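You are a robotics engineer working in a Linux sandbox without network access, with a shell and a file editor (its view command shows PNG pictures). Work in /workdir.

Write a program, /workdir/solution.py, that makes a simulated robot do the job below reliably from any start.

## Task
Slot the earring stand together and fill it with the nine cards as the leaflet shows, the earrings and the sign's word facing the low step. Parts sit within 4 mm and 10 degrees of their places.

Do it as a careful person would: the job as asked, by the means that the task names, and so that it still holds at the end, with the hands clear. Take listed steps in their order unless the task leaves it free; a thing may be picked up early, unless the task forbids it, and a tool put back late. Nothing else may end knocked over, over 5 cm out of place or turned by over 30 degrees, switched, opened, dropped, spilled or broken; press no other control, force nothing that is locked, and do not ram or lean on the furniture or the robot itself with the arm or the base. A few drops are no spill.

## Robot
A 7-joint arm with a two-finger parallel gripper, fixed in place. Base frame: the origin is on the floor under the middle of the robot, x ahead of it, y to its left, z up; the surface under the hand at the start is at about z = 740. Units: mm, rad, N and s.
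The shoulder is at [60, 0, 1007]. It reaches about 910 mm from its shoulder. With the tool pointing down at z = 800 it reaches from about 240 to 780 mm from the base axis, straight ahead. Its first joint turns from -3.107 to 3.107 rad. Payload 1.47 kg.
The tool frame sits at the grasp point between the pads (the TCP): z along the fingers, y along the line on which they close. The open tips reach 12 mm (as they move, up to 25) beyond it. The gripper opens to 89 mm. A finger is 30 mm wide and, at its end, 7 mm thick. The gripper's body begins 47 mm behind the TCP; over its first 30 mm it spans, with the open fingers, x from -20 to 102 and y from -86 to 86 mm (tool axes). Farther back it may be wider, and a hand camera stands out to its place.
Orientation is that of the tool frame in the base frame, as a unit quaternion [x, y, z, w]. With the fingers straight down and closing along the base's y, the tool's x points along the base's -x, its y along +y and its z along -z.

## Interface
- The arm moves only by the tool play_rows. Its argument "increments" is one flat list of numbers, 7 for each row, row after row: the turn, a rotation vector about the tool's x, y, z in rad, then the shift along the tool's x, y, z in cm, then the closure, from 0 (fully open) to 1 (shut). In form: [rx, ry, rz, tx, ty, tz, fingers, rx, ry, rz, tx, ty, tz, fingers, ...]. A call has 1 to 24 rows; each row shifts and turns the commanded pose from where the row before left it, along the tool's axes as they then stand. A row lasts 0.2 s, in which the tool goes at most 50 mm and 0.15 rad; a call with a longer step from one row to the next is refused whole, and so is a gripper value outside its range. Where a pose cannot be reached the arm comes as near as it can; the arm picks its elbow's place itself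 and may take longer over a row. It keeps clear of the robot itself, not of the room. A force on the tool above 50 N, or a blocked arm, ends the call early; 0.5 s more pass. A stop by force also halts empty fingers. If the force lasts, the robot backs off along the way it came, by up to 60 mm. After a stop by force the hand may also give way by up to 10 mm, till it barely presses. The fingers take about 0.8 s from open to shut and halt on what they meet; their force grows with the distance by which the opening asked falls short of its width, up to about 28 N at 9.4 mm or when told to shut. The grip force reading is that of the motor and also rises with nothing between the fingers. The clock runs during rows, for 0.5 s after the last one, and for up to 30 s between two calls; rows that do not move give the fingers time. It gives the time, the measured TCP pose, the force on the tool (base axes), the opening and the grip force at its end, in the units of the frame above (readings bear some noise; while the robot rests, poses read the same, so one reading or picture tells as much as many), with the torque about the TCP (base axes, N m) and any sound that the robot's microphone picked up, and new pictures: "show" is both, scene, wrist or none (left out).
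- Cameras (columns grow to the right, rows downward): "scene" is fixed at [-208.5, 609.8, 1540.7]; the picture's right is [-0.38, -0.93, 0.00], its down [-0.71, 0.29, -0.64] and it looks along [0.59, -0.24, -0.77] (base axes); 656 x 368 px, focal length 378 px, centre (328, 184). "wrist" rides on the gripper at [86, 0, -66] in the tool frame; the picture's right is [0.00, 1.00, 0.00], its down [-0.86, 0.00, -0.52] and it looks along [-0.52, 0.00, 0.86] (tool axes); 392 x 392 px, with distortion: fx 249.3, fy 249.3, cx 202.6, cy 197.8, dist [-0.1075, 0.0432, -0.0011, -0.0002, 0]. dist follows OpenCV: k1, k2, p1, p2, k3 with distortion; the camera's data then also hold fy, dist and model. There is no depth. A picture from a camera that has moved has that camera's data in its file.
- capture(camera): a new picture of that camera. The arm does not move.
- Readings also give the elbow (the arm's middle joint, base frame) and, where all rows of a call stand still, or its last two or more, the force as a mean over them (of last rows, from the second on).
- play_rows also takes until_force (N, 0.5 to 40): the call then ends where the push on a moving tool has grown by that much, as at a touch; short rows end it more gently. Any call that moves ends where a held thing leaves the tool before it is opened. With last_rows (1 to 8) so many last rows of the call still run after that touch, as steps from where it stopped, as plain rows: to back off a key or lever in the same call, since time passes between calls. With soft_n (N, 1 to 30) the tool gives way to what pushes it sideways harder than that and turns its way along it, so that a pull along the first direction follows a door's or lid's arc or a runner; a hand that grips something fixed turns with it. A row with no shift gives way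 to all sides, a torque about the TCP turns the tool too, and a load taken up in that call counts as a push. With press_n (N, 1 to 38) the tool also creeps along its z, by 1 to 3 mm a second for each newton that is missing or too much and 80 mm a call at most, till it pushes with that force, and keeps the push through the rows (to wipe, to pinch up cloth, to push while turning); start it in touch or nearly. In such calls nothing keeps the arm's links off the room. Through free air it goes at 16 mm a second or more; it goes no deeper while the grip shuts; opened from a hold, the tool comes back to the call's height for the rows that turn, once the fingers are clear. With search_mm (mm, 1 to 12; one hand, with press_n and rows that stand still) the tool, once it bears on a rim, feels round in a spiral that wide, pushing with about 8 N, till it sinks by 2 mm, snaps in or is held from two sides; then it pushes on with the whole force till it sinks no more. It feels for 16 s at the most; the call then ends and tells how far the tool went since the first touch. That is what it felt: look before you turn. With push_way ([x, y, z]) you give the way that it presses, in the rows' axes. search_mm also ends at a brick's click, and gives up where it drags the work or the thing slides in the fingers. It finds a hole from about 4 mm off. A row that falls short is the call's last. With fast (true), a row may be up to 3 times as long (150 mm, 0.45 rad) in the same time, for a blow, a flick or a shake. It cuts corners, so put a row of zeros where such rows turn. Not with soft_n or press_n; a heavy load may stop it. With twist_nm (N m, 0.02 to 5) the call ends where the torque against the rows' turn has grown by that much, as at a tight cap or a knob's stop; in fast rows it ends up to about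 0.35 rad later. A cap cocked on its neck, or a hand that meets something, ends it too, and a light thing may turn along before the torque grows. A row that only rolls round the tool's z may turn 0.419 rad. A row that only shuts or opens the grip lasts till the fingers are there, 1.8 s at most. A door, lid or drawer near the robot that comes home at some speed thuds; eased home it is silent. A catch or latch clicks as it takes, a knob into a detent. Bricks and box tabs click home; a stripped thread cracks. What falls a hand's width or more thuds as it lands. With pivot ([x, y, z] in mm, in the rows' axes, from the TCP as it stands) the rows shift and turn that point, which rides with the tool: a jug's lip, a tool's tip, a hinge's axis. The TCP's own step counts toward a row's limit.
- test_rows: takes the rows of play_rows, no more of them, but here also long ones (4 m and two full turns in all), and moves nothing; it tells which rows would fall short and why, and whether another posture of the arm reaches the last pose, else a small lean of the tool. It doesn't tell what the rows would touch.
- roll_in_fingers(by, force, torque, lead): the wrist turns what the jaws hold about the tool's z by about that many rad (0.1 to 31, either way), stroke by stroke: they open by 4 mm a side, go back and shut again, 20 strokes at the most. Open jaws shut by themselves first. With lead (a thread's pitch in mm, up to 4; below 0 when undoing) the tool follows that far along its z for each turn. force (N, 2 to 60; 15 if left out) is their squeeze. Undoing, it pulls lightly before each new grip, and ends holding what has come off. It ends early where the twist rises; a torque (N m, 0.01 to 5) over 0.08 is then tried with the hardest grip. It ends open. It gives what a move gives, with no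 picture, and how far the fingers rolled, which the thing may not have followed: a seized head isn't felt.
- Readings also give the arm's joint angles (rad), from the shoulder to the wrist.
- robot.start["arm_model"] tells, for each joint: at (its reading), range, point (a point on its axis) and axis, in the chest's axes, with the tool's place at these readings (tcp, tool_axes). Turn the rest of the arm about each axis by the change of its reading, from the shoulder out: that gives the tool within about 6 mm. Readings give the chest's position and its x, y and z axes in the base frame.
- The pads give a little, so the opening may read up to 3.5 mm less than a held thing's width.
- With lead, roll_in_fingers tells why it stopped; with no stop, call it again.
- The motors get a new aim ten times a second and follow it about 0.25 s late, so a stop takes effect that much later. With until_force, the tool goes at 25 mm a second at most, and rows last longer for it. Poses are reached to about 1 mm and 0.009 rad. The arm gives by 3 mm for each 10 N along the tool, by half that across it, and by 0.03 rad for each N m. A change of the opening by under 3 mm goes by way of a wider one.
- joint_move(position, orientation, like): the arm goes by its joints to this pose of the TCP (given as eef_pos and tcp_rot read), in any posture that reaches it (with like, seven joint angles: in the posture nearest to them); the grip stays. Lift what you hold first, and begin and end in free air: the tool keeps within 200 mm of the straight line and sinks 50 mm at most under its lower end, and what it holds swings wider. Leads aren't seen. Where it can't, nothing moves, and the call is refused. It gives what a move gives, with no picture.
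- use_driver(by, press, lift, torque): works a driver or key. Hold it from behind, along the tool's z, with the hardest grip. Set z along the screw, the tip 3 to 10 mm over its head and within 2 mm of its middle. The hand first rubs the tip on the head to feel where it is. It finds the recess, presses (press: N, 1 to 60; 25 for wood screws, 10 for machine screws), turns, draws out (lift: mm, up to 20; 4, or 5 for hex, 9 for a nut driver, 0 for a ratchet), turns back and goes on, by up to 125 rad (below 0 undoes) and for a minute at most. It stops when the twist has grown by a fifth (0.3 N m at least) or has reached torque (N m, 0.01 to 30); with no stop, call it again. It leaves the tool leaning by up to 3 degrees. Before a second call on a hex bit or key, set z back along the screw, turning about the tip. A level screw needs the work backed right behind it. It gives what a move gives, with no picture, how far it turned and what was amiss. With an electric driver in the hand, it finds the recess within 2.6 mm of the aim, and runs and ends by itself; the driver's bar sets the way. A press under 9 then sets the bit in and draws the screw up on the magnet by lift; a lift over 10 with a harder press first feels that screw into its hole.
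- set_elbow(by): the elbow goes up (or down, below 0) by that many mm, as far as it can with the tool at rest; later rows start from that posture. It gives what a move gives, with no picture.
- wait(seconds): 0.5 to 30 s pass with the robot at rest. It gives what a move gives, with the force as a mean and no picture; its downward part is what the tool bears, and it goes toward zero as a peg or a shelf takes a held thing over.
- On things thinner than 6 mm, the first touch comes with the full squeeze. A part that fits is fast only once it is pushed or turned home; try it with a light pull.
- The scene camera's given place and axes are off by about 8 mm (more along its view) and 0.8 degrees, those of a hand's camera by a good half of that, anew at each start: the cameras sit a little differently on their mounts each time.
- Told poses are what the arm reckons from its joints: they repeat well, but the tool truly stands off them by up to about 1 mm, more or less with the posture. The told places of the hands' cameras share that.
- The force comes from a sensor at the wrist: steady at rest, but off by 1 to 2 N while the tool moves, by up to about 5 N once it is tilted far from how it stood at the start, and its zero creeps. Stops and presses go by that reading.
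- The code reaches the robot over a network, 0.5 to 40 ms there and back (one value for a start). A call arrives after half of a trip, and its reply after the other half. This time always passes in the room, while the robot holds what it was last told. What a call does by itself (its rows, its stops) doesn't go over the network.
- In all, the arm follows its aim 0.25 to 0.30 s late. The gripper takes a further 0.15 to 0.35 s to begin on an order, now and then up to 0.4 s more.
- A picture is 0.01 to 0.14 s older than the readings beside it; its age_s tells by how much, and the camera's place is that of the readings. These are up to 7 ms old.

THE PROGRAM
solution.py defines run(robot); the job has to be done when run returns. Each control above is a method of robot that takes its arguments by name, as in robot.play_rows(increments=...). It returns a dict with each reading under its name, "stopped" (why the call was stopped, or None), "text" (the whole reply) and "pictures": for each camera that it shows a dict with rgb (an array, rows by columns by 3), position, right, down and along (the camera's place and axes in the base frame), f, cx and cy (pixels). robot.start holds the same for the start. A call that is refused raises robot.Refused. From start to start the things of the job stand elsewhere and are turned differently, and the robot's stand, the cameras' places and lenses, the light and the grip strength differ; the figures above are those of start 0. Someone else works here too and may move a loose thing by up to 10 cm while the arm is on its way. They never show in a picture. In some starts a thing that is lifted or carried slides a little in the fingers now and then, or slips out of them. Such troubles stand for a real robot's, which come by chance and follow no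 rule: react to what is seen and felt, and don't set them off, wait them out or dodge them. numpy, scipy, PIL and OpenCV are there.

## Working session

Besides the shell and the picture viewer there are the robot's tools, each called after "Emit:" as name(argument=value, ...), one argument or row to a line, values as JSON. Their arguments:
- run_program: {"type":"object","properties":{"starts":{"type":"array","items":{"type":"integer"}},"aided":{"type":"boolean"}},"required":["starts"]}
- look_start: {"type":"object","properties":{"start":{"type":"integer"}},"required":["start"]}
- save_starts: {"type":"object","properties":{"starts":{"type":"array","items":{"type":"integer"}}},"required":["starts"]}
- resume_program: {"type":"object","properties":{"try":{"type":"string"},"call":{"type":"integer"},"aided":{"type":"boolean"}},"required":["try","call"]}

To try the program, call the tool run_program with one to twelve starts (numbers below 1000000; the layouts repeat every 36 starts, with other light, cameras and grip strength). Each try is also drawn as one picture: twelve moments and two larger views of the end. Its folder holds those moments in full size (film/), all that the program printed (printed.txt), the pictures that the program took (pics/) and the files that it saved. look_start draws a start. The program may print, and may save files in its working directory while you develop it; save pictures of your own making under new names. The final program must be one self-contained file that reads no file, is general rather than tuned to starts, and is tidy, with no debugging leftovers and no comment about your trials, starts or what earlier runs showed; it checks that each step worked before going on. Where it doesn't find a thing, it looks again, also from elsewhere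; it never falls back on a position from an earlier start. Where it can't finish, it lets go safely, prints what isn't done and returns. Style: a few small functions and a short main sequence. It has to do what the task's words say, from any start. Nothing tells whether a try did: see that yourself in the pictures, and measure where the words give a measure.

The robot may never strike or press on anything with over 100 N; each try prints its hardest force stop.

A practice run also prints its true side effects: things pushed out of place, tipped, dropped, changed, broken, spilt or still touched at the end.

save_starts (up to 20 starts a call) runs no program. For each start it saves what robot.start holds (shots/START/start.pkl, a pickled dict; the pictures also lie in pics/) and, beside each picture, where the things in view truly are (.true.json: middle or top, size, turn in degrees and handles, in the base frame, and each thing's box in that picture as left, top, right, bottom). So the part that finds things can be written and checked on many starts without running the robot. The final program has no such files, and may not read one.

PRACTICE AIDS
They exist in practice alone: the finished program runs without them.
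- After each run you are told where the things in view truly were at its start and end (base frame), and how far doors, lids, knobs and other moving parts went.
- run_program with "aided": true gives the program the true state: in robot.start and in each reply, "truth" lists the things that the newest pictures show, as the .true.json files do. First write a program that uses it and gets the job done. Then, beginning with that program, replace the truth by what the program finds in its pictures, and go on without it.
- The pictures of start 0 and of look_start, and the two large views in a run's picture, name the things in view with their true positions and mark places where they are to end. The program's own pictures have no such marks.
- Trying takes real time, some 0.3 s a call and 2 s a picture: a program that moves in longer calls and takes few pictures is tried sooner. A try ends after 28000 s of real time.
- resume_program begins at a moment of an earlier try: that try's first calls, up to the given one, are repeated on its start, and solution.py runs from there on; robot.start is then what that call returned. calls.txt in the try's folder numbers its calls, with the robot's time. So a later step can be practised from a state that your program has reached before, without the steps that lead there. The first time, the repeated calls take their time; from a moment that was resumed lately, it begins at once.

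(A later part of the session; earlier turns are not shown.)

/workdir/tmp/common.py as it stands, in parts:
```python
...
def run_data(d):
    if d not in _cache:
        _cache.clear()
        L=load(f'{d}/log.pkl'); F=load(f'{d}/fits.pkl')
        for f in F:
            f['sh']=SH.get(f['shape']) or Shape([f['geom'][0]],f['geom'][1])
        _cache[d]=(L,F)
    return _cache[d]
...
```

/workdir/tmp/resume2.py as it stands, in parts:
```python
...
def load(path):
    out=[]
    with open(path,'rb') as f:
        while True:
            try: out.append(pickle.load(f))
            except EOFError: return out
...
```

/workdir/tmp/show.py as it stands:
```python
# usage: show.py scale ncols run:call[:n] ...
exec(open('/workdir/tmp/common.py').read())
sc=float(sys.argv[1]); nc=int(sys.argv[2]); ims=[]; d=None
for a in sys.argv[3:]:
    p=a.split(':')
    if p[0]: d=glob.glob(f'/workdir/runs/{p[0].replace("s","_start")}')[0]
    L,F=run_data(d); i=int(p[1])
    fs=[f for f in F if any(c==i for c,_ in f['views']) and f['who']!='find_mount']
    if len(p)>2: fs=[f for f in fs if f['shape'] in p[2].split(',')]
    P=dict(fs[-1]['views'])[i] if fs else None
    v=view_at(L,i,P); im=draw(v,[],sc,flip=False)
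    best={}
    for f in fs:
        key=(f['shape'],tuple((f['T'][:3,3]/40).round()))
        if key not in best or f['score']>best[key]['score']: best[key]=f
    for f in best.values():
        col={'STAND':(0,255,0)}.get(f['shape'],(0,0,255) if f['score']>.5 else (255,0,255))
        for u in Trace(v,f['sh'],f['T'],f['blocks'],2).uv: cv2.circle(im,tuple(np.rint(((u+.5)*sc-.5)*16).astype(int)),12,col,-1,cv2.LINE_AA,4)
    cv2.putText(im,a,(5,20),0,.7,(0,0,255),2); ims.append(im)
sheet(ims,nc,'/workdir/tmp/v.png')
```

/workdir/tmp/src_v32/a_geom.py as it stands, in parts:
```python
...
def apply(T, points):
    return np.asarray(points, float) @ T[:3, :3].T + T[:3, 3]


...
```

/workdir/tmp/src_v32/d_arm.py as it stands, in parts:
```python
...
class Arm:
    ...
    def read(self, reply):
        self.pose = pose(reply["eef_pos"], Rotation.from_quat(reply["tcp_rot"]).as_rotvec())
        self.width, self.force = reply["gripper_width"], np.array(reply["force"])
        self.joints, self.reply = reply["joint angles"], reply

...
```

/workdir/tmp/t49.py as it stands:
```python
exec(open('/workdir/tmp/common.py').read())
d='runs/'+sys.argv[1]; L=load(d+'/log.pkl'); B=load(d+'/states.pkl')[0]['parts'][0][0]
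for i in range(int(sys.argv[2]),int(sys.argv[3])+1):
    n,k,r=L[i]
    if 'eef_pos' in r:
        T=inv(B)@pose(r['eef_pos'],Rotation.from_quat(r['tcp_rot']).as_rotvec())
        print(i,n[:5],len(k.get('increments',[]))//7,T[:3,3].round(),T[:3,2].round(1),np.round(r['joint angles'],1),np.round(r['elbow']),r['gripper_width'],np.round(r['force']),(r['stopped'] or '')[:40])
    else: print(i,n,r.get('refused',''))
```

```bash
cd /workdir && export OMP_NUM_THREADS=1; python tmp/t49.py 048_start173 397 416 | cut -c1-135; echo; python tmp/t49.py 048_start174 401 415| cut -c1-135; echo; python tmp/t49.py 048_start173 537 547| cut -c1-135; python - <<'EOF'
import pickle,numpy as np
m=pickle.load(open('/workdir/runs/050_start188/log.pkl','rb'))[2]['arm_model']
for k in m: print(k,np.round(m[k],2).tolist())
EOF
```

```text
397 joint 0 [194.  -3. 105.] [-0.1  0.2 -1. ] [ 1.   0.4 -0.3  2.   0.3  0.7  2.1] [ 157.  118. 1263.] 15.2 [-0. -0. -1.] 
398 play_ 20 [200. -54.  49.] [ 0.   0.7 -0.7] [ 0.3  0.4  0.3  2.6 -0.  -0.5  1.4] [ 207.   68. 1256.] 15.2 [-2.  2. -0.] 
399 capture 
400 play_ 2 [199. -55.  47.] [-0.   0.7 -0.7] [ 0.3  0.4  0.3  2.6 -0.  -0.5  1.4] [ 211.   68. 1254.] 15.2 [-2.  1.  0.] 
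401 play_ 8 [199. -37.  29.] [ 0.   0.7 -0.7] [ 0.4  0.5  0.3  2.5  0.  -0.6  1.4] [ 230.   81. 1237.] 15.2 [-2.  1.  0.] 
402 play_ 11 [199. -19.  71.] [ 0.   0.7 -0.7] [ 0.4  0.4  0.3  2.5  0.  -0.4  1.4] [ 204.   71. 1258.] 2.0 [-2.  1. -0.] 
403 play_ 7 [200. -20.  92.] [ 0.   0.7 -0.7] [ 0.3  0.3  0.4  2.5  0.  -0.4  1.4] [ 189.   62. 1268.] 2.0 [-2.  1. -0.] 
404 play_ 12 [199. -20. 392.] [ 0.   0.7 -0.7] [-1.4  0.4  2.2  2.1 -0.5  0.6  1.8] [ 117.  -83. 1287.] 2.0 [-2.  1. -0.] 
405 joint_move it found no way there; nothing moved
406 play_ 24 [241. -73. 392.] [-0.2 -0.1 -1. ] [-0.2  0.8  1.6  1.  -0.6  2.  -0.3] [ 275.    2. 1213.] 2.0 [ 1. -0. -1.] 
407 play_ 24 [ 262. -100.  101.] [-0.  0. -1.] [-0.7  1.3  1.7  2.  -1.3  1.5 -1. ] [ 306. -138. 1101.] 2.0 [ 0. -0. -0.] 
408 play_ 2 [ 262. -100.  101.] [-0. -0. -1.] [-0.7  1.3  1.7  2.  -1.3  1.5 -1. ] [ 306. -138. 1101.] 2.0 [ 0. -0. -0.] 
409 play_ 13 [ 261. -100.   73.] [-0.  0. -1.] [-0.7  1.3  1.6  2.1 -1.3  1.5 -1. ] [ 309. -138. 1093.] 2.0 [ 0. -0.  0.] stopped in ro
410 play_ 5 [262. -99.  73.] [ 0. -0. -1.] [-0.7  1.3  1.6  2.  -1.3  1.5 -1. ] [ 309. -138. 1093.] 8.0 [ 0. -0. -0.] 
411 play_ 5 [ 262. -101.   64.] [-0. -0. -1.] [-0.7  1.3  1.6  2.1 -1.3  1.4 -1. ] [ 310. -139. 1090.] 8.0 [ 0. -0. -0.] 
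412 play_ 5 [ 262. -101.   64.] [-0. -0. -1.] [-0.7  1.3  1.6  2.1 -1.3  1.4 -1. ] [ 310. -139. 1090.] 2.0 [ 0. -0. -0.] 
413 play_ 7 [ 262. -101.   83.] [-0. -0. -1.] [-0.7  1.3  1.6  2.  -1.3  1.5 -1. ] [ 307. -139. 1099.] 2.0 [ 0. -0. -0.] 
414 play_ 4 [ 262. -101.  144.] [ 0. -0. -1.] [-0.7  1.2  1.7  2.  -1.2  1.6 -1. ] [ 299. -135. 1121.] 2.0 [ 0. -0. -1.] 
415 joint_move it found no way there; nothing moved
416 play_ 19 [  1. -55. 139.] [-0.  0. -1.] [-0.   1.1  1.6  1.8 -1.1  1.5 -0.6] [ 322.   42. 1142.] 2.0 [ 0. -0. -0.] 

401 play_ 8 [290. -37.  31.] [ 0.   0.7 -0.7] [-0.9  0.5  0.7  2.7  0.1 -0.7  1.1] [ 194. -123. 1243.] 15.5 [0. 1. 0.] 
402 play_ 11 [291. -18.  73.] [ 0.   0.7 -0.7] [-1.   0.4  0.8  2.7  0.1 -0.5  1.2] [ 165.  -96. 1269.] 2.0 [ 0.  1. -0.] 
403 play_ 7 [291. -18.  93.] [ 0.   0.7 -0.7] [-1.1  0.3  0.9  2.7  0.  -0.4  1.2] [ 146.  -83. 1280.] 2.0 [ 0.  1. -0.] 
404 play_ 7 [292. -18. 243.] [ 0.   0.7 -0.7] [-2.5  0.4  2.2  2.6 -0.7  0.2  1.9] [  13.  -89. 1287.] 2.0 [ 0.  1. -0.] 
405 joint_move it found no way there; nothing moved
406 play_ 24 [272. -73. 243.] [-0.2 -0.1 -1. ] [-1.6  0.9  1.8  1.9 -0.7  1.6 -0.1] [ 114. -230. 1188.] 2.0 [0. 1. 0.] 
407 play_ 20 [ 262. -101.  101.] [ 0.  0. -1.] [-1.6  1.2  1.7  2.3 -1.2  1.5 -0.9] [  99. -276. 1111.] 2.0 [ 0.  1. -0.] 
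408 play_ 13 [ 262. -100.   75.] [ 0. -0. -1.] [-1.6  1.3  1.7  2.3 -1.3  1.4 -0.8] [ 103. -279. 1101.] 2.0 [0. 1. 1.] stopped in row 1
409 play_ 5 [ 262. -100.   75.] [ 0. -0. -1.] [-1.6  1.3  1.7  2.3 -1.3  1.4 -0.8] [ 103. -279. 1101.] 6.8 [0. 0. 0.] 
410 play_ 5 [ 262. -100.   63.] [-0. -0. -1.] [-1.6  1.3  1.6  2.3 -1.3  1.4 -0.8] [ 104. -280. 1098.] 6.8 [0. 1. 0.] 
411 play_ 5 [ 262. -100.   63.] [-0. -0. -1.] [-1.6  1.3  1.6  2.3 -1.3  1.4 -0.8] [ 104. -280. 1098.] 2.0 [0. 1. 0.] 
412 play_ 6 [ 262. -100.   84.] [-0. -0. -1.] [-1.6  1.2  1.7  2.3 -1.3  1.4 -0.8] [ 101. -278. 1106.] 2.0 [0. 0. 0.] 
413 play_ 4 [ 262. -100.  144.] [ 0. -0. -1.] [-1.6  1.2  1.8  2.3 -1.1  1.5 -0.9] [  98. -271. 1123.] 2.0 [0. 1. 0.] 
414 joint_move it found no way there; nothing moved
415 play_ 19 [ 54. -10. 172.] [-0. -0. -1.] [-0.9  1.   1.6  1.8 -1.   1.5 -0.6] [ 257. -154. 1168.] 2.0 [0. 1. 0.] 

537 play_ 20 [  27. -185.  189.] [-0.1  0.2 -1. ] [ 0.6 -0.3  0.4  2.5  0.2  0.8  2.5] [   3.  -15. 1299.] 88.4 [-0. -0. -0.] 
538 capture 
539 play_ 15 [ -42. -210.  189.] [ 0.4  0.5 -0.8] [ 0.5 -0.5  1.   2.5 -0.3  0.8  3. ] [ -60.   -9. 1279.] 88.4 [-2.  1.  1.] 
540 play_ 2 [ -43. -210.  189.] [ 0.4  0.5 -0.8] [ 0.5 -0.5  1.   2.5 -0.3  0.8  3. ] [ -61.   -9. 1279.] 88.4 [-2.  1.  1.] 
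541 joint_move it found no way there; nothing moved
542 play_ 8 [ -42. -210.  188.] [ 0.4  0.5 -0.8] [ 0.5 -0.5  1.   2.5 -0.3  0.8  3. ] [ -61.   -9. 1279.] 88.4 [-2.  1.  0.] 
543 capture 
544 play_ 5 [ -42. -210.  188.] [ 0.4  0.5 -0.8] [ 0.5 -0.5  1.   2.5 -0.3  0.8  3. ] [ -61.   -9. 1279.] 24.0 [-2.  1.  0.] 
545 play_ 2 [ -42. -210.  188.] [ 0.4  0.5 -0.8] [ 0.5 -0.5  1.   2.5 -0.3  0.8  3. ] [ -61.   -9. 1279.] 24.0 [-2.  1.  0.] 
546 joint_move it found no way there; nothing moved
547 play_ 24 [ -17. -166.  188.] [-0.3  0.  -1. ] [ 1.4 -0.1 -0.3  2.3  0.3  0.9  0.1] [  78.    6. 1304.] 24.0 [ 0. -1. -0.] 
at [1.08, -0.58, -0.5, 2.25, -0.27, 1.42, -2.45]
range [[-3.05, 3.05], [-2.02, 2.06], [-3.05, 3.05], [-0.05, 3.16], [-3.05, 3.05], [-1.66, 3.11], [-3.05, 3.05]]
point [[60.0, 0.0, 0.0], [60.0, 0.0, 0.0], [-16.5, -142.1, 244.6], [23.8, -120.0, 270.0], [306.2, 87.5, 292.2], [306.2, 87.5, 292.2], [364.7, 136.0, 195.2]]
axis [[0.0, 0.0, 1.0], [-0.88, 0.47, 0.0], [-0.26, -0.48, 0.83], [-0.58, 0.77, 0.26], [0.76, 0.63, -0.15], [-0.64, 0.77, 0.0], [-0.0, -0.0, -1.0]]
Traceback (most recent call last):
  File "<stdin>", line 3, in <module>
    return _wrapfunc(a, 'round', decimals=decimals, out=out)
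    return _wrapit(obj, method, *args, **kwds)
    result = getattr(arr, method)(*args, **kwds)
numpy._core._exceptions._UFuncOutputCastingError: Cannot cast ufunc 'multiply' output from dtype('float64') to dtype('bool') with casting rule 'same_kind'
```

```bash
cd /workdir && cat > tmp/sheet3.py <<'EOF'
import sys,glob,cv2,numpy as np,os,json
ims=[]
for d in sys.argv[1:]:
    for f in sorted(glob.glob(f'runs/{d}/pics/*_wrist.png')):
        p=json.load(open(f[:-3]+'json')); r,dn,a=(np.array(p[k]) for k in('right','down','along')); z=-.52*dn+.86*a
        tcp=p['position']-86*(-.86*dn-.52*a)+66*z
        if tcp[2]<830 and int(os.path.basename(f)[:3])>150:
            im=cv2.resize(cv2.imread(f),(260,260),interpolation=cv2.INTER_AREA); cv2.putText(im,d[-3:]+':'+os.path.basename(f)[:3]+' %.2f'%np.arcsin(min(-z[2],1)),(3,16),0,.55,(0,0,255),2); ims.append(im)
nc=6
while len(ims)%nc: ims.append(ims[0]*0)
cv2.imwrite('tmp/v.png',np.vstack([np.hstack(ims[i:i+nc]) for i in range(0,len(ims),nc)]))
EOF
python tmp/sheet3.py 049_start189 049_start194; awk '$1>=505 && $1<=560' runs/048_start174/notes.txt | cut -c1-130 | head -50; sed -n '/^def see_stand/,/^def inspect_rail/p' src/f_survey.py | head -60
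```

```text
507   fit pick SIGN 0.49 [-0.   0.1  0.  -0.1 -0.   0.1]
509 shut 24.0 [0.4 0.3 0.6]
510 gripped sign 4.0 [0.3 0.1 0.5] 26.1 0.11 1
513 SLIP sign 9 22 0.0
513 TROUBLE it slipped out
519   fit see_board BOARD 0.68 [ 0.4 -0.1  0.1 -0.   0.   0.2]
519   fit see_board BOARD 0.68 [ 0.2  1.6  0.1 -0.   0.   0.1]
519 board 0.68 [ 0.4 -0.1  0.1 -0.   0.   0.2]
519   fit see_stand STAND 0.52 [ 0.7  0.5 -0.2  0.  -0.1 -0.1]
519   fit see_stand STAND 0.52 [ 0.3  0.6 -0.2  0.  -0.1 -0.2]
521 votes 1.27 [-209.   47.   37.]
529 spot sign 0.51 [-188.   46.   10.   -9.    1.  179.]
533   fit read_sign SIGN 0.44 [-2.1  0.2 -0.3  0.1  0.1 -0.3]
533   fit read_sign SIGN 0.43 [-2.4 -0.1 -0.3 -0.3 -0.   0. ]
533   fit read_sign SIGN 0.43 [ 1.5 -0.  -0.4 -0.2 -0.1 -0. ]
533   fit read_sign SIGN 0.43 [ 3.3  0.1 -0.2 -0.1 -0.  -0. ]
533   fit read_sign SIGN 0.44 [ 0.6  0.1 -0.2 -0.   0.   0. ]
533   fit read_sign SIGN 0.43 [ 0.7 -0.  -0.3 -0.2  0.  -0. ]
533   fit read_sign SIGN 0.42 [ 1.1  0.1 -0.3  0.1  0.1 -0.1]
533   fit read_sign SIGN 0.46 [ 4.8  0.1 -0.3  0.   0.2 -0.1]
533   fit read_sign SIGN 0.46 [-2.3  0.  -0.4 -0.1  0.1 -0.1]
533   fit read_sign SIGN 0.54 [ 7.9 -0.1 -0.3 -0.4  0.2 -0. ]
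533   fit read_sign SIGN 0.54 [-0.  -0.1 -0.3 -0.5  0.2 -0. ]
533   fit read_sign SIGN 0.54 [-8.  -0.1 -0.3 -0.5  0.2 -0. ]
533   fit read_sign SIGN 0.41 [ 2.1 -0.  -0.4 -0.2  0.2 -0.1]
533   fit read_sign SIGN 0.41 [-5.6 -0.1 -0.4 -0.3  0.2 -0.1]
533   fit read_sign SIGN 0.38 [-2.  -0.3 -0.6 -0.5  0.3 -0.2]
533   fit read_sign SIGN 0.36 [-2.2  0.  -0.4 -0.1  0.1  0. ]
533   fit read_sign SIGN 0.35 [-1.  -0.1 -0.4 -0.3  0.2 -0.1]
533   fit read_sign SIGN 0.33 [ 0.2 -0.  -0.5 -0.2  0.2 -0. ]
533   fit read_sign SIGN 0.34 [ 1.5 -0.2 -0.5 -0.4  0.1 -0.1]
533   fit read_sign SIGN 0.32 [ 3.6 -0.2 -0.5 -0.6  0.1 -0.1]
533   fit read_sign SIGN 0.31 [ 1.  -0.3 -0.6 -0.7 -0.1  0.1]
533   fit read_sign SIGN 0.41 [-2.6  0.   0.4  0.2 -0.  -0.2]
533   fit read_sign SIGN 0.41 [-2.5 -0.   0.3 -0.1 -0.1 -0.2]
533   fit read_sign SIGN 0.41 [ 0.9  0.   0.4  0.1  0.1 -0.2]
533   fit read_sign SIGN 0.4 [ 0.3 -0.   0.3 -0.  -0.  -0.2]
533   fit read_sign SIGN 0.41 [-0.2 -0.1  0.4  0.2  0.1 -0.1]
533   fit read_sign SIGN 0.43 [-0.3 -0.1  0.3  0.1 -0.1 -0.2]
533   fit read_sign SIGN 0.43 [ 3.4 -0.1  0.4  0.1 -0.1 -0.1]
533   fit read_sign SIGN 0.45 [ 5.8 -0.1  0.4  0.2 -0.2 -0. ]
533   fit read_sign SIGN 0.45 [-2.2 -0.1  0.4  0.2 -0.2 -0. ]
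533   fit read_sign SIGN 0.46 [ 8.  -0.1  0.4  0.  -0.1 -0. ]
533   fit read_sign SIGN 0.47 [ 0.1 -0.   0.5  0.1 -0.1 -0. ]
533   fit read_sign SIGN 0.47 [-7.9 -0.   0.4  0.  -0.1 -0. ]
533   fit read_sign SIGN 0.39 [ 2.4 -0.   0.5  0.  -0.1 -0. ]
533   fit read_sign SIGN 0.39 [-5.5 -0.1  0.5  0.1 -0.1 -0. ]
533   fit read_sign SIGN 0.36 [-6.6 -0.1  0.4 -0.  -0.1 -0. ]
533   fit read_sign SIGN 0.33 [ 0.3 -0.1  0.5 -0.1 -0.1 -0. ]
533   fit read_sign SIGN 0.33 [-0.7 -0.   0.4 -0.  -0.   0.1]
def see_stand(bench, views, guesses, sigma):
    """Move the base and what is seated on it to where the pictures show them."""
    stand = [part for part in bench.parts if part.seated]
    frame = [part for part in stand if part.shape is not CARD]
    T, score = best_fit(joined(frame), guesses, views, bench.others(*frame), sigma)
    if score > SEEN:
        moved = T @ inv(bench.base.pose)
        for part in stand:
            part.pose = moved @ part.pose
    return score > SEEN


def find_stand(bench):
    """Search for a base that is no longer where it was."""
    for stop in [(20, -40, 330, 180, 0.4), (0, -80, 330, 90, 0.3), (100, -40, 330, 150, 0.3)]:
        view = bench.look_from(bench.over(*stop))
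        places = bench.places([view], walnut, (220, 160), 18, (-270, 270, -220, 200), 3, solids_of([]))
        places = [T @ turned(z=np.pi * (T[:3, 0] @ bench.base.pose[:3, 0] < 0)) for T in places]
        if see_stand(bench, [view], places + [levelled(bench.base.pose)], (8, 8, 1, 0.002, 0.002, 0.05)):
            return
    raise Trouble("the stand was not found")


def survey(bench):
    bench.arm.grip(0)
    views = [find_board(bench)]
    for stop in [(270, -40, 260, 180, 0.5), (330, -80, 260, 110, 0.4), (0, -50, 140, 90, 0.15),
                 (40, -20, 130, 180, 0.5), (-60, -20, 130, 180, -0.25), (-230, -80, 200, 180, 0.4)]:
        views.append(bench.look_from(bench.over(*stop)))
    find_mount(bench, views)
    bench.arm.grip(OPEN)
    name_cards(bench, views[-1])
    bench.refit(bench.sign, views, (8, 1, 0.5, 0.01, 0.003, 0.01))
    for side in bench.sides:
        bench.refit(side, views, (1, 1, 0.5, 0.01, 0.005, 0.01))
    find_rails(bench, views[:3])


TINTS = {CARD: white, SIDE: birch, SIGN: green}


def sight(bench, part, view):
    """A view with the worth of its pixels in the search for a part, and the depths of what is known."""
    board = bench.board.pose
    ground = (-354, 354, -174, 124, -12, 0.1) if part.shape is SIDE else (*WORK_AREA[:2], -222, 150, -20, -11.9)
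    alike = [other for other in bench.parts if other.shape is part.shape] + [bench.board] * (part.shape is SIDE)
    depths = view.depths(np.r_[bench.others(part), solids(board, ROOM[:1]), view.fingers])
    unlike = view.depths(np.r_[bench.others(*alike), solids(board, [ground])])
    telling = cv2.erode(np.float32((unlike <= depths) & (depths < FAR)), np.ones((5, 5)))
    tint = TINTS[part.shape](*log_colours(view, bench.mat))
    return view, np.minimum(1.6 * tint - 0.6, telling).astype(np.float32), depths


def same_outline(shape, T):
    """The four poses at which a card or the sign fills the same rectangle."""
    over = pose((0, 0, shape.corners[:, 2].max()), (np.pi, 0, 0))
    return [T @ flip @ turned(z=angle) for flip in (np.eye(4), over) for angle in (0, np.pi)]


def near_face(bench, T):
```

View /workdir/tmp/v.png

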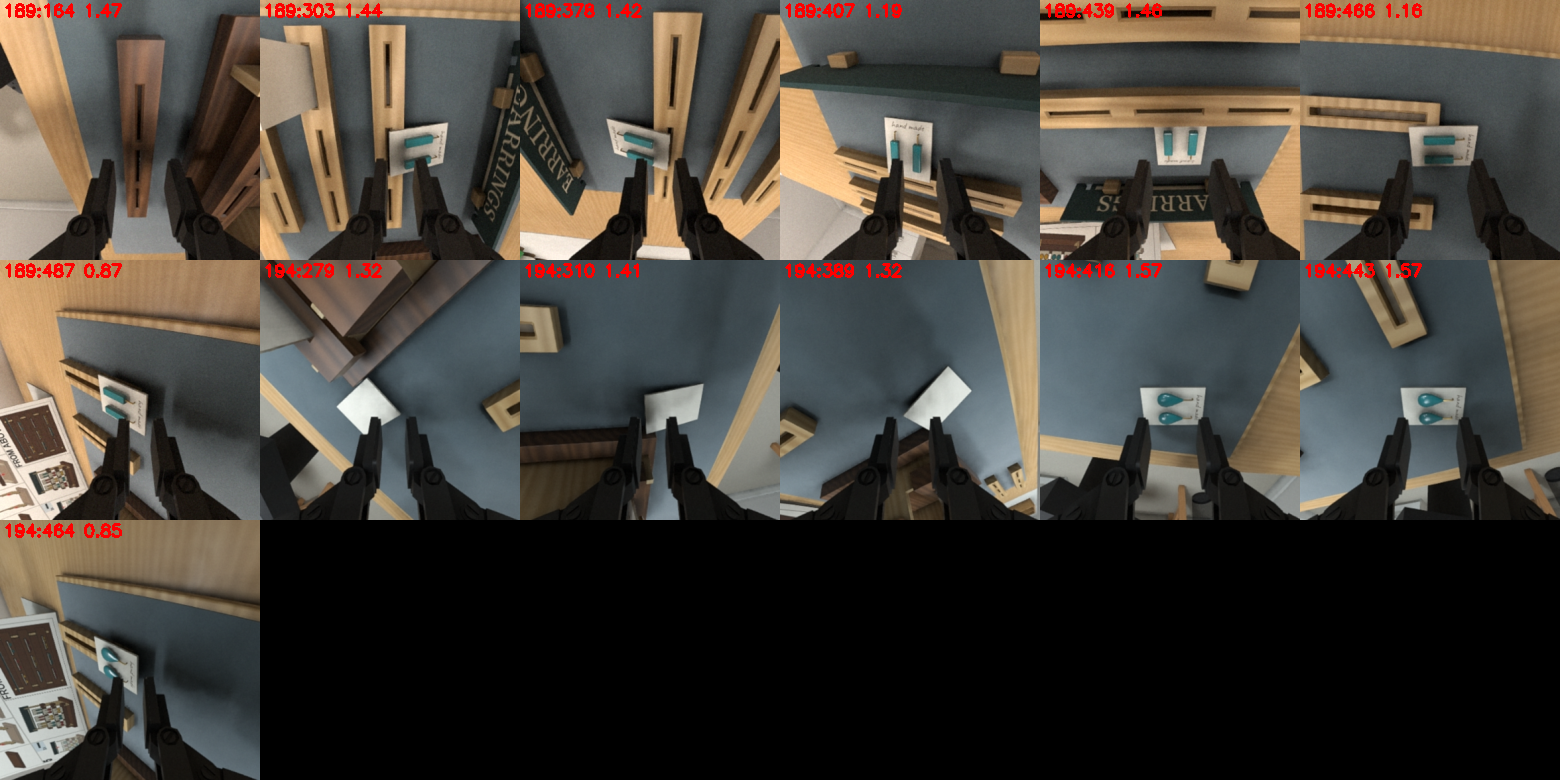

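```bash
cd /workdir && export OMP_NUM_THREADS=1; awk '$1>=529 && $1<=580' runs/048_start174/notes.txt | grep -v read_sign | cut -c1-130 | head -50; python tmp/t49.py 048_start174 541 560 | cut -c1-150 | grep -v capture; python tmp/show.py 1.0 4 $(awk '$1>=536 && $1<=556 && /see_stand|fit pick/ {print "048s174:"$1}' runs/048_start174/notes.txt | uniq | head -8)
```

```text
529 spot sign 0.51 [-188.   46.   10.   -9.    1.  179.]
533   true sign [([-191.0, 47.0, 30.0], 6)] seen (array([-190.,   47.,   31.]), 6, np.float64(-0.0))
536   fit pick SIGN 0.54 [-0.   0.2  0.  -0.2 -0.   0.1]
538 shut 24.0 [0.6 0.1 0.8]
539 gripped sign 4.0 [0.6 0.1 0.9] 25.7 0.11 1
542   held truth sign [-0.3  0.4 -0.5] 0 0.2
542   fit see_stand STAND 0.37 [-0.9  0.8  1.   0.   0.   0.3]
544   held truth sign [-0.6 -0.   0.6] 14 14.2
544   fit see_stand STAND 0.46 [10.6 -0.9  1.   0.1 -0.   0.1]
544   fit see_stand STAND 0.28 [-7.6  0.1  0.6 -0.1  0.  -0.1]
544   fit see_stand STAND 0.25 [ 4.1 -4.3  0.5  0.  -0.  -0.5]
544   fit see_stand STAND 0.46 [-0.3  0.4  1.1  0.1 -0.   0.1]
546   held truth sign [ 0.   0.3 -0.1] 0 0.2
546   fit see_stand STAND 0.38 [-0.6  0.5  0.6  0.1  0.   0.1]
548   held truth sign [-0.4  0.4 -0.1] 15 14.5
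548   fit see_stand STAND 0.48 [10.7 -0.7  1.1  0.1 -0.   0.1]
548   fit see_stand STAND 0.26 [ 4.3 -3.3 -0.2  0.  -0.  -0.6]
548   fit see_stand STAND 0.24 [-1.2  5.   1.  -0.1  0.   1.5]
548   fit see_stand STAND 0.48 [ 0.1  0.2  0.4  0.1 -0.  -0. ]
550   held truth sign [-0.6  0.4 -0.2] 0 0.2
550   fit see_stand STAND 0.37 [-0.7  0.4  0.5  0.1  0.   0.2]
552   held truth sign [-1.1 -0.2  0.2] 15 14.5
552   fit see_stand STAND 0.46 [10.5 -1.1  1.2  0.1 -0.   0.1]
552   fit see_stand STAND 0.25 [-0.9  0.1  1.2 -0.   0.   1.3]
552   fit see_stand STAND 0.26 [ 4.1 -4.4  0.5 -0.  -0.  -0.6]
552   fit see_stand STAND 0.46 [-0.2 -0.5  0.3  0.1 -0.   0. ]
554   held truth sign [-0.6  0.5  0.3] 0 0.1
554   fit see_stand STAND 0.38 [-0.5  0.8  0.5  0.1  0.   0.2]
556   held truth sign [-0.1 -0.1 -0.3] 14 14.3
556   fit see_stand STAND 0.47 [14.3 -0.9  0.7  0.1 -0.   0.1]
556   fit see_stand STAND 0.23 [ 2.8  4.6  0.7 -0.   0.   1.5]
556   fit see_stand STAND 0.26 [ 7.8 -4.1 -0.1  0.  -0.  -0.6]
556   fit see_stand STAND 0.47 [-0.3  0.2 -0.4  0.1 -0.   0. ]
556 TROUBLE it could not be lined up
568   fit see_board BOARD 0.71 [ 0.2 -0.4  0.3 -0.   0.   0.1]
568   fit see_board BOARD 0.71 [-0.1  0.6  0.3 -0.   0.  -0. ]
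568 board 0.71 [ 0.2 -0.4  0.3 -0.   0.   0.1]
568   fit see_stand STAND 0.47 [ 0.2 -0.3 -0.9  0.   0.   0. ]
568   fit see_stand STAND 0.47 [-0.1  0.1 -1.1  0.   0.  -0. ]
570 votes 1.52 [-269.   49.   24.]
577 spot sign 0.53 [-187.   46.   10.   -1.   -6.   -0.]
541 play_ 21 [  4.  63. 256.] [-0.1 -0.  -1. ] [-0.1  0.5  0.5  1.4 -0.1  1.3 -1.2] [ 231.    9. 1250.] 4.0 [0. 0. 1.] 
543 play_ 13 [ 20. -40. 330.] [-0.4  0.  -0.9] [-0.3 -0.   0.5  1.8  0.4  1.3 -1.5] [ 104.   13. 1301.] 4.0 [1. 0. 0.] 
545 play_ 13 [  3.  63. 258.] [-0.2  0.  -1. ] [-0.1  0.4  0.5  1.4 -0.1  1.3 -1.2] [ 230.    8. 1251.] 4.0 [1. 0. 0.] 
547 play_ 13 [ 20. -40. 330.] [-0.4  0.  -0.9] [-0.3 -0.   0.5  1.8  0.4  1.3 -1.5] [ 105.   13. 1301.] 4.0 [1. 0. 1.] 
549 play_ 13 [  4.  63. 258.] [-0.1 -0.  -1. ] [-0.2  0.5  0.6  1.4 -0.1  1.3 -1.2] [ 233.    3. 1249.] 4.0 [1. 0. 0.] 
551 play_ 13 [ 20. -39. 330.] [-0.4  0.  -0.9] [-0.4 -0.   0.6  1.8  0.4  1.3 -1.5] [ 104.   13. 1301.] 4.0 [1. 0. 0.] 
553 play_ 13 [  4.  62. 257.] [-0.1 -0.  -1. ] [-0.2  0.5  0.6  1.4 -0.1  1.3 -1.1] [ 234.   -1. 1249.] 4.0 [1. 0. 1.] 
555 play_ 13 [ 20. -40. 330.] [-0.4  0.  -0.9] [-0.5 -0.   0.7  1.8  0.4  1.3 -1.5] [ 104.   14. 1301.] 4.0 [1. 0. 0.] 
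557 play_ 24 [-186.   41.  115.] [-0. -0. -1.] [ 0.2  0.9  0.6  1.2 -0.5  1.2 -0.7] [ 298.   91. 1162.] 4.0 [-0.  0.  3.] 
558 play_ 3 [-189.   48.   75.] [-0.1 -0.  -1. ] [ 0.3  0.9  0.6  1.2 -0.5  1.1 -0.7] [ 307.   94. 1144.] 4.0 [ 1. -0.  2.] 
559 play_ 9 [-189.   48.   75.] [-0.1 -0.  -1. ] [ 0.3  0.9  0.6  1.2 -0.5  1.1 -0.7] [ 307.   96. 1143.] 4.0 [1. 0. 0.] stopped in row 3: the force o
560 play_ 5 [-189.   48.   74.] [-0.  0. -1.] [ 0.3  0.9  0.6  1.2 -0.5  1.1 -0.7] [ 306.   95. 1145.] 14.0 [0. 0. 1.] 
```

View /workdir/tmp/v.png

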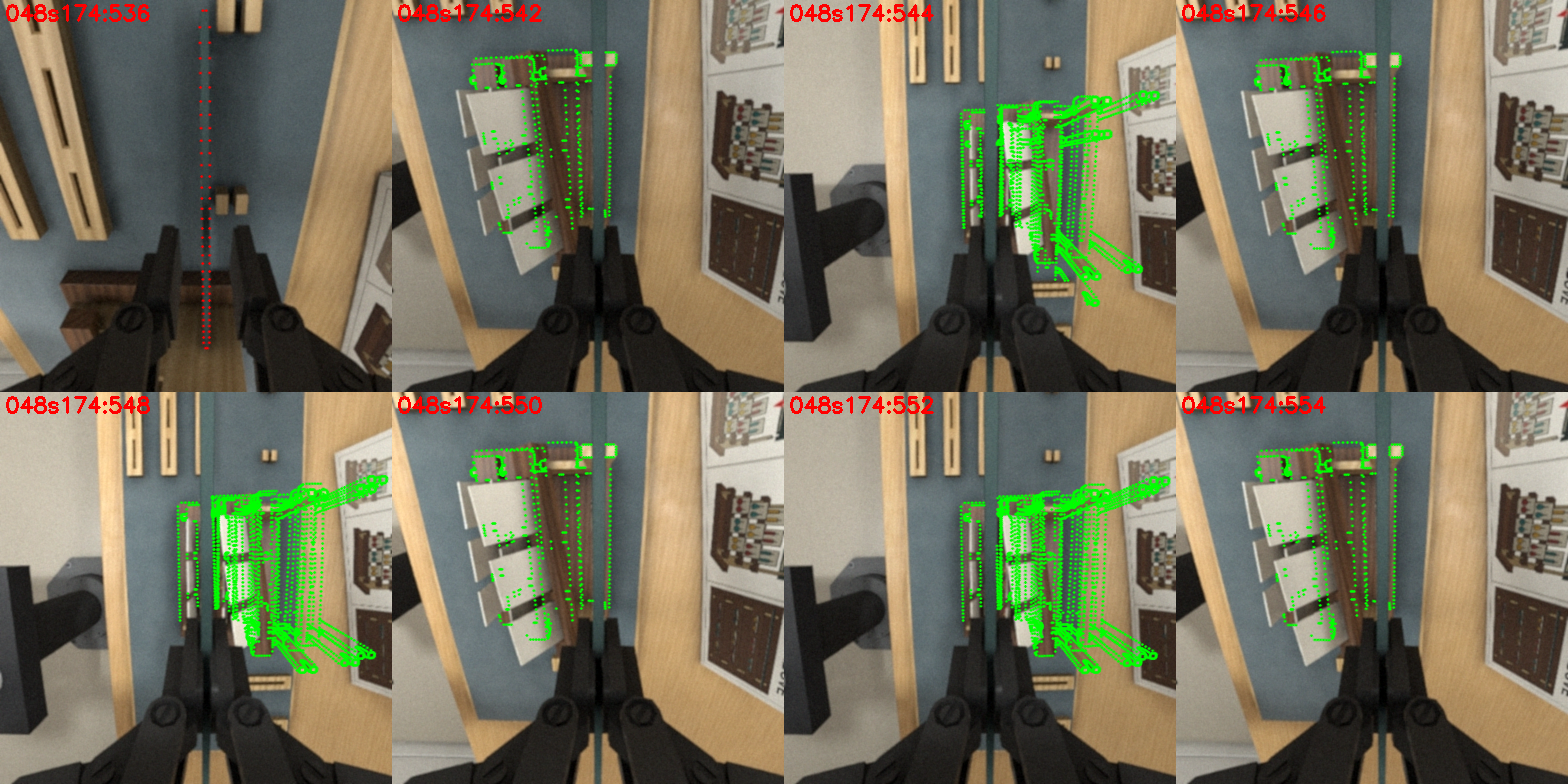

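```bash
cd /workdir && export OMP_NUM_THREADS=1; cat > tmp/t81.py <<'EOF'
exec(open('/workdir/tmp/common.py').read())
L=load('runs/048_start174/log.pkl'); prev=None
for i,(n,k,r) in enumerate(L):
    if i>380 and i<545 and n=='capture' and r.get('truth'):
        x=[(np.round(t['centre']).tolist(),t['yaw'],t['tilt']) for t in r['truth'] if 'rail' in t['name'] and t['centre'][2]>845]
        if x: print(i,x)
EOF
python tmp/t81.py | tail -14; python tmp/t49.py 048_start174 509 541 | cut -c1-150 | grep -v capture
```

```text
496 [([600.0, 206.0, 863.0], -90.0, 0)]
502 [([599.0, 206.0, 863.0], -90.0, 0)]
504 [([599.0, 206.0, 863.0], -90.0, 0)]
507 [([599.0, 206.0, 863.0], -90.0, 0)]
517 [([599.0, 205.0, 863.0], -90.0, 0)]
519 [([599.0, 205.0, 863.0], -90.0, 0)]
521 [([599.0, 205.0, 863.0], -90.0, 0)]
523 [([599.0, 205.0, 863.0], -90.0, 0)]
526 [([599.0, 205.0, 863.0], -90.0, 0)]
529 [([599.0, 205.0, 863.0], -90.0, 0)]
533 [([599.0, 205.0, 863.0], -90.0, 0)]
536 [([599.0, 205.0, 863.0], -90.0, 0)]
542 [([587.0, 205.0, 867.0], -82.0, 32)]
544 [([587.0, 205.0, 867.0], -82.0, 32)]
509 play_ 11 [-237.   65.   44.] [-0.1  0.  -1. ] [ 0.5  1.1  0.3  1.  -0.2  1.  -0.9] [ 302.  141. 1108.] 24.0 [0. 0. 1.] 
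510 play_ 5 [-237.   65.   44.] [-0.1  0.  -1. ] [ 0.5  1.1  0.3  1.  -0.2  1.  -0.9] [ 302.  141. 1108.] 4.0 [0. 0. 0.] 
511 play_ 6 [-236.   64.   64.] [-0.1  0.  -1. ] [ 0.5  1.   0.3  1.  -0.2  1.1 -0.9] [ 299.  140. 1115.] 4.0 [0. 0. 0.] 
512 play_ 13 [-120.   50.  258.] [-0.2  0.  -1. ] [ 0.3  0.6  0.3  1.2 -0.1  1.3 -1. ] [ 246.   67. 1230.] 8.0 [0. 0. 1.] 
513 play_ 3 [-120.   50.  258.] [-0.2  0.  -1. ] [ 0.3  0.6  0.3  1.2 -0.1  1.3 -1. ] [ 247.   67. 1228.] 0.0 [0. 0. 1.] 
514 play_ 6 [-119.   50.  303.] [-0.2  0.  -1. ] [ 0.3  0.6  0.3  1.  -0.1  1.5 -1. ] [ 252.   73. 1223.] 0.0 [0. 0. 0.] 
515 play_ 5 [-119.   50.  303.] [-0.2  0.  -1. ] [ 0.3  0.6  0.3  1.  -0.1  1.5 -1. ] [ 252.   73. 1223.] 88.8 [0. 0. 0.] 
516 play_ 19 [-123.  -40.  231.] [ 0. -0. -1.] [ 0.2  0.4  0.5  1.6 -0.2  1.3 -1.9] [ 201.   54. 1264.] 88.8 [0. 0. 1.] 
518 play_ 20 [-93.  30. 260.] [-0.4  0.  -0.9] [ 0.   0.4  0.4  1.6  0.3  1.1 -1.3] [ 206.   25. 1265.] 88.8 [1. 0. 1.] 
520 play_ 20 [-123.  -10.  260.] [-0.   0.4 -0.9] [ 0.4  0.1  0.3  1.9 -0.4  0.8  0.9] [ 140.   50. 1289.] 88.8 [0. 0. 0.] 
522 play_ 10 [-209.   48.  219.] [ 0.   0.1 -1. ] [ 0.5  0.8  0.3  1.  -0.3  1.3  0.8] [ 262.  132. 1182.] 88.8 [0. 0. 1.] 
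524 play_ 24 [-243.   18.  213.] [ 0.1  0.1 -1. ] [ 0.5  0.9  0.5  0.8 -0.5  1.5 -1.1] [ 268.  156. 1152.] 88.8 [0. 0. 1.] 
525 play_ 1 [-243.   18.  213.] [ 0.1  0.1 -1. ] [ 0.5  0.9  0.5  0.8 -0.5  1.5 -1.1] [ 268.  156. 1152.] 88.8 [0. 0. 1.] 
527 play_ 24 [-213.   -5.  225.] [-0.2 -0.  -1. ] [ 0.4  0.6  0.3  1.2 -0.   1.3  1.1] [ 242.  102. 1220.] 88.8 [0. 0. 0.] 
528 play_ 19 [-193.  -19.  206.] [ 0.   0.3 -1. ] [ 0.8  0.4 -0.   1.6 -0.3  0.9  2.9] [ 174.  114. 1257.] 88.8 [0. 0. 0.] 
530 play_ 24 [-188.  -17.  266.] [-0.1 -0.2 -1. ] [ 0.4  0.8  0.3  0.8 -0.   1.7  0.4] [ 270.  118. 1182.] 88.8 [1. 0. 0.] 
531 play_ 24 [-191.   -5.  266.] [ 0.1  0.3 -1. ] [ 0.3  0.5  0.7  1.3 -0.6  1.3 -1.9] [ 226.   81. 1240.] 88.8 [0. 0. 1.] 
532 play_ 9 [-190.   -4.  160.] [ 0.   0.3 -1. ] [ 0.2  0.6  0.7  1.6 -0.7  0.9 -2. ] [ 240.   66. 1235.] 88.8 [1. 0. 1.] 
534 play_ 5 [-190.   -4.  160.] [ 0.   0.3 -1. ] [ 0.2  0.6  0.7  1.6 -0.7  0.9 -2. ] [ 239.   66. 1235.] 24.0 [1. 0. 1.] 
535 play_ 24 [-192.   47.   93.] [-0. -0. -1.] [ 0.4  0.9  0.4  1.2 -0.3  1.1 -0.8] [ 294.  110. 1155.] 24.0 [1. 0. 1.] 
537 play_ 2 [-192.   47.   93.] [-0. -0. -1.] [ 0.4  0.9  0.4  1.1 -0.3  1.1 -0.8] [ 294.  110. 1155.] 24.0 [0. 0. 1.] 
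538 play_ 12 [-189.   47.   53.] [-0. -0. -1.] [ 0.4  0.9  0.4  1.2 -0.3  1.1 -0.8] [ 300.  111. 1144.] 24.0 [1. 0. 1.] 
539 play_ 5 [-189.   47.   53.] [-0. -0. -1.] [ 0.4  0.9  0.4  1.2 -0.3  1.1 -0.8] [ 300.  111. 1144.] 4.0 [1. 0. 1.] 
540 play_ 6 [-191.   47.   73.] [-0. -0. -1.] [ 0.4  0.9  0.4  1.2 -0.3  1.1 -0.8] [ 297.  110. 1150.] 4.0 [0. 0. 0.] 
541 play_ 21 [  4.  63. 256.] [-0.1 -0.  -1. ] [-0.1  0.5  0.5  1.4 -0.1  1.3 -1.2] [ 231.    9. 1250.] 4.0 [0. 0. 1.] 
```

```bash
cd /workdir && sed -n '/^def spot(/,/^def inspect_rail/p' src/f_survey.py | head -60; sed -n '/^def read_sign(/,/^def /p' src/f_survey.py | head -40; sed -n '/^def find_again/,$p' src/f_survey.py; sed -n '/^class Part/,/^def /p' src/a_geom.py; awk '$1>=560' runs/048_start177/notes.txt | grep -v "read_sign\|see_board\|see_stand" | cut -c1-130 | head -30
```

```text
def spot(bench, part, views, point):
    """Give a flat part the pose at which the pictures show its outline near the point. False if they don't."""
    shape, sights = part.shape, [sight(bench, part, view) for view in views]
    starts, _ = likely_points(sights, scatter(bench, point, 90))
    guesses = [cover(shape, sights, starts, bench.random) for _ in range(6 if shape is SIDE else 4)]
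    sigma = np.r_[1, 1, 1, 0.8 / shape.levers] * (1 if shape is CARD else 2.5)
    T, score = best_fit(shape, guesses + [part.last_seen], views, bench.others(part), sigma, shape.middle)
    note("spot", part.name, round(score, 2), (twist(inv(bench.board.pose) @ T) * K).round())
    if score < {SIGN: 0.33, SIDE: SEEN, CARD: 0.5}[shape]:
        return False
    if shape is CARD:
        return read_card(bench, T, views)
    part.pose = read_sign(bench, T, views) if shape is SIGN else T
    return True


def inspect(bench, part, point):
    """Look closely from several sides to see just how a part lies near that point. False if none does."""
    if part.shape is RAIL:
        return inspect_rail(bench, part)
    bench.arm.grip(OPEN)
    views = [bench.look_at(point, bench.board.pose[:3, :3] @ toward, 170 if part.shape is CARD else 270)
             for toward in ((0, 0.3, 1), (-0.5, -0.3, 1), (0.4, -0.55, 1))]
    part.forget()
    found = spot(bench, part, views, point)
    for other in bench.cards:
        if found and other.lost:
            spot(bench, other, views, point)
    return found


def see_board(bench, views):
    """Follow the board, with the loose parts on it, and the stand, if they have been nudged."""
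    board, stand = bench.board.pose, levelled(bench.base.pose)
    T, score = best_fit(BOARD, [board, raised(stand, board[2, 3] - stand[2, 3])], views, bench.others(bench.board),
                        (5, 5, 0.3, 0.001, 0.001, 0.012))
    moved = levelled(T) @ inv(board)
    note("board", round(score, 2), (twist(inv(board) @ T) * K).round(1))
    if score > SEEN and np.linalg.norm((T - board) @ (-250, -95, 0, 1)) > 2.5:
        for part in bench.parts:
            if part.pose is not None and not part.seated:
                part.pose = moved @ part.pose
    see_stand(bench, views, [stand, moved @ stand], NUDGED)


def find_again(bench, part):
    """Search for a part that is not where it was expected."""
    bench.arm.grip(OPEN)
    near = bench.base.pose[:3, 3] if part.last_seen is None else part.last_seen[:3, 3]
    (x, y, _), ruled_out = apply(inv(bench.board.pose), near), []
    views = [bench.look_from(bench.over(*stop))
             for stop in [(x, y - 90, 230, 240, 0), (x + 30, y - 20, 260, 180, 0.45)]]
    see_board(bench, views)
    for reach, stop in [(130, (x, y - 60, 260, 90, 0.45)), (300, (20, -40, 280, 180, 0.4)),
                        (900, (280, -60, 260, 150, 0.45)), (900, (-230, -60, 260, 180, 0.45))]:
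        views.append(bench.look_from(bench.over(*stop)))
        if part.shape is RAIL:
            find_rails(bench, views, (12, 30, 55, 85, 120))
        else:
            sights = [sight(bench, part, view) for view in views]
def read_sign(bench, T, views):
    """The pose of the sign with about the outline T, by its ends, its notches and its word."""
    blocks = bench.others(bench.sign)
    views = views + [bench.look_at(apply(T, SIGN.middle), 0.9 * near_face(bench, T) + (0, 0, 1), 230)]
    slid = [P @ pose((x, 0, 0)) for P in same_outline(SIGN, T)[::2] for x in range(-80, 81, 8)]
    T, _ = best_fit(SIGN, slid, views, blocks, (4, 2.5, 2.5, 0.1, 0.01, 0.02), SIGN.middle)
    T, _ = best_fit(SIGN, same_outline(SIGN, T)[::2], views, blocks, (1, 1, 1, 0.05, 0.005, 0.005), SIGN.middle)
    return max((T, T @ turned(z=np.pi)), key=lambda P: lettering(SIGN, P, views, bench.mat, blocks))


def apart(card_pose, other_pose):
def find_again(bench, part):
    """Search for a part that is not where it was expected."""
    bench.arm.grip(OPEN)
    near = bench.base.pose[:3, 3] if part.last_seen is None else part.last_seen[:3, 3]
    (x, y, _), ruled_out = apply(inv(bench.board.pose), near), []
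    views = [bench.look_from(bench.over(*stop))
             for stop in [(x, y - 90, 230, 240, 0), (x + 30, y - 20, 260, 180, 0.45)]]
    see_board(bench, views)
    for reach, stop in [(130, (x, y - 60, 260, 90, 0.45)), (300, (20, -40, 280, 180, 0.4)),
                        (900, (280, -60, 260, 150, 0.45)), (900, (-230, -60, 260, 180, 0.45))]:
        views.append(bench.look_from(bench.over(*stop)))
        if part.shape is RAIL:
            find_rails(bench, views, (12, 30, 55, 85, 120))
        else:
            sights = [sight(bench, part, view) for view in views]
            points, votes = likely_points(sights, scatter(bench, near, reach, ruled_out))
            note("votes", round(votes, 2), apply(inv(bench.board.pose), points[0]).round())
            if votes > 0.2 and not inspect(bench, part, points[0]):
                ruled_out.append(points[0])
        if part.pose is not None:
            return
    raise Stuck("it was not found")


class Part:
    """A thing with its pose and, for the stand's parts, its place on the base and what bears it."""

    def __init__(self, name, shape, place=None, supports=()):
        self.name, self.shape, self.place, self.supports = name, shape, place, supports
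        self.pose, self.seated, self.last_seen, self.face_seen = None, False, None, True

    @property
    def lost(self):
        return self.pose is None and self.last_seen is not None

    def forget(self):
        """The part has to be looked for before it is handled again."""
        if self.pose is not None:
            self.last_seen, self.pose, self.seated = self.pose, None, False


def joined(parts):
560   true sign [([244.0, 21.0, 15.0], 90)] seen (array([245.,  21.,  15.]), 91, np.float64(-1.0))
560 move sign 1.13 4.0 10 [   0. -135.    0.    0.    0.    0.]
563   fit pick SIGN 0.58 [ 0.1 -0.7 -0.1  1.6  0.  -0. ]
565 shut 17.2 [0.4 0.6 0. ]
566 gripped sign 4.0 [ 0.2  0.4 -0.3] 19.4 1.13 11
583 spot sign 0.37 [   1. -135.    2.    4.   -0.   -0.]
587   true sign [([1.0, -115.0, 1.0], 90)] seen (array([   1., -137.,   23.]), 4, np.float64(0.06))
591   fit pick SIGN 0.32 [ 0.  -0.6 -0.   0.5 -0.  -0.1]
593 shut 24.4 [0.3 0.1 0.2]
594 gripped sign 0.0 [0.4 0.3 0.1] 16.3 0.11 1
596 TROUBLE the fingers missed it
597 TROUBLE CAP
598 TROUBLE CAP
599 TROUBLE CAP
600 TROUBLE The work can't go on.
```

```bash
cd /workdir && sed -n '/^def cover/,/^def [a-z_]*(.*[^e]$/p' src/c_search.py | head -50; grep -n "^def " src/c_search.py; export OMP_NUM_THREADS=1; cat > tmp/t82.py <<'EOF'
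exec(open('/workdir/tmp/common.py').read())
L,F=run_data('runs/048_start177')
for f in F:
    if f['n']==583 and f['shape']=='SIGN': print(round(f['score'],2),apply(inv(f['board'])@f['T'],SIGN.middle).round(),(inv(f['board'])@f['T'])[:3,1].round(2),[c for c,_ in f['views']])
EOF
python tmp/t82.py; python tmp/show.py 1.0 4 048s177:583:SIGN :580:SIGN :578:SIGN :587:SIGN 2>&1 | tail -1
```

```text
def coverage(points, middles, turns, sights):
    """How much of the sought colour, less all else, a flat shape covers at each of many poses."""
    axes, total = turns.as_matrix(), 0
    for view, worth, depths in sights:
        local = apply(inv(view.pose), middles[:, None] + points @ axes.transpose(0, 2, 1))
        uv, ahead = view.pixels(local), np.maximum(local[..., 2], 50)
        area = np.abs(np.sum((middles - view.pose[:3, 3]) * axes[..., 1], 1))[:, None] / ahead ** 2
        seen = view.inside(uv) & (ahead < sample(depths, uv, cv2.INTER_NEAREST))
        total = total + np.mean(sample(worth, uv) * seen * area, 1)
    return total


def likely_points(sights, points):
def cover(shape, sights, starts, random):
    """Breed poses of a flat shape, from these points on, toward the one that covers its colour best."""
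    middles, turns = np.resize(starts, (6000, 3)), Rotation.from_quat(random.normal(size=(6000, 4)))
    for step in np.geomspace(10, 0.5, 24):
        merit = coverage(face_points(shape, 90 if step > 3 else 300), middles, turns, sights)
        best = np.resize(np.argsort(-merit)[:int(20 + 10 * step)], 1200)
        moves = random.normal(size=(2, 1200, 3)) * step * np.linspace(0, 1, 1200)[:, None] ** 0.5
        middles, turns = middles[best] + moves[0], turns[best] * Rotation.from_rotvec(moves[1] / shape.levers)
    return pose(middles[0], turns[0].as_rotvec()) @ pose(-shape.middle)


3:def grid(frame, extent, cell):
8:def ground_map(views, frame, extent, cell, measure, blocks):
18:def best_places(values, extent, cell, pattern, radius, headings, count):
35:def board_guesses(views, height):
54:def centring(views):
63:def mat_colour(view, board):
70:def log_colours(view, mat):
77:def ramp(value, low, high):
81:def walnut(r, g, b):
85:def patch(length, width):
102:def front_map(views, shape, T, extent, measure, blocks, proud):
109:def likeness(name, T, views, mat, blocks):
119:def ink(r, g, b):
126:def lettering(shape, T, views, mat, blocks):
133:def white(r, g, b):
139:def birch(r, g, b):
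143:def green(r, g, b):
148:def face_points(shape, count):
157:def coverage(points, middles, turns, sights):
169:def likely_points(sights, points):
184:def cover(shape, sights, starts, random):
0.34 [  20. -111.    4.] [ 0.02 -0.09  1.  ] [578, 581, 583]
0.24 [  48. -110.    1.] [-0.01  0.   -1.  ] [578, 581, 583]
0.24 [  48. -110.    1.] [-0.01  0.   -1.  ] [578, 581, 583]
0.25 [  58. -110.    1.] [ 0.01 -0.    1.  ] [578, 581, 583]
0.37 [   0. -136.   17.] [0.   1.   0.07] [578, 581, 583]
KeyError: 'wrist'
```

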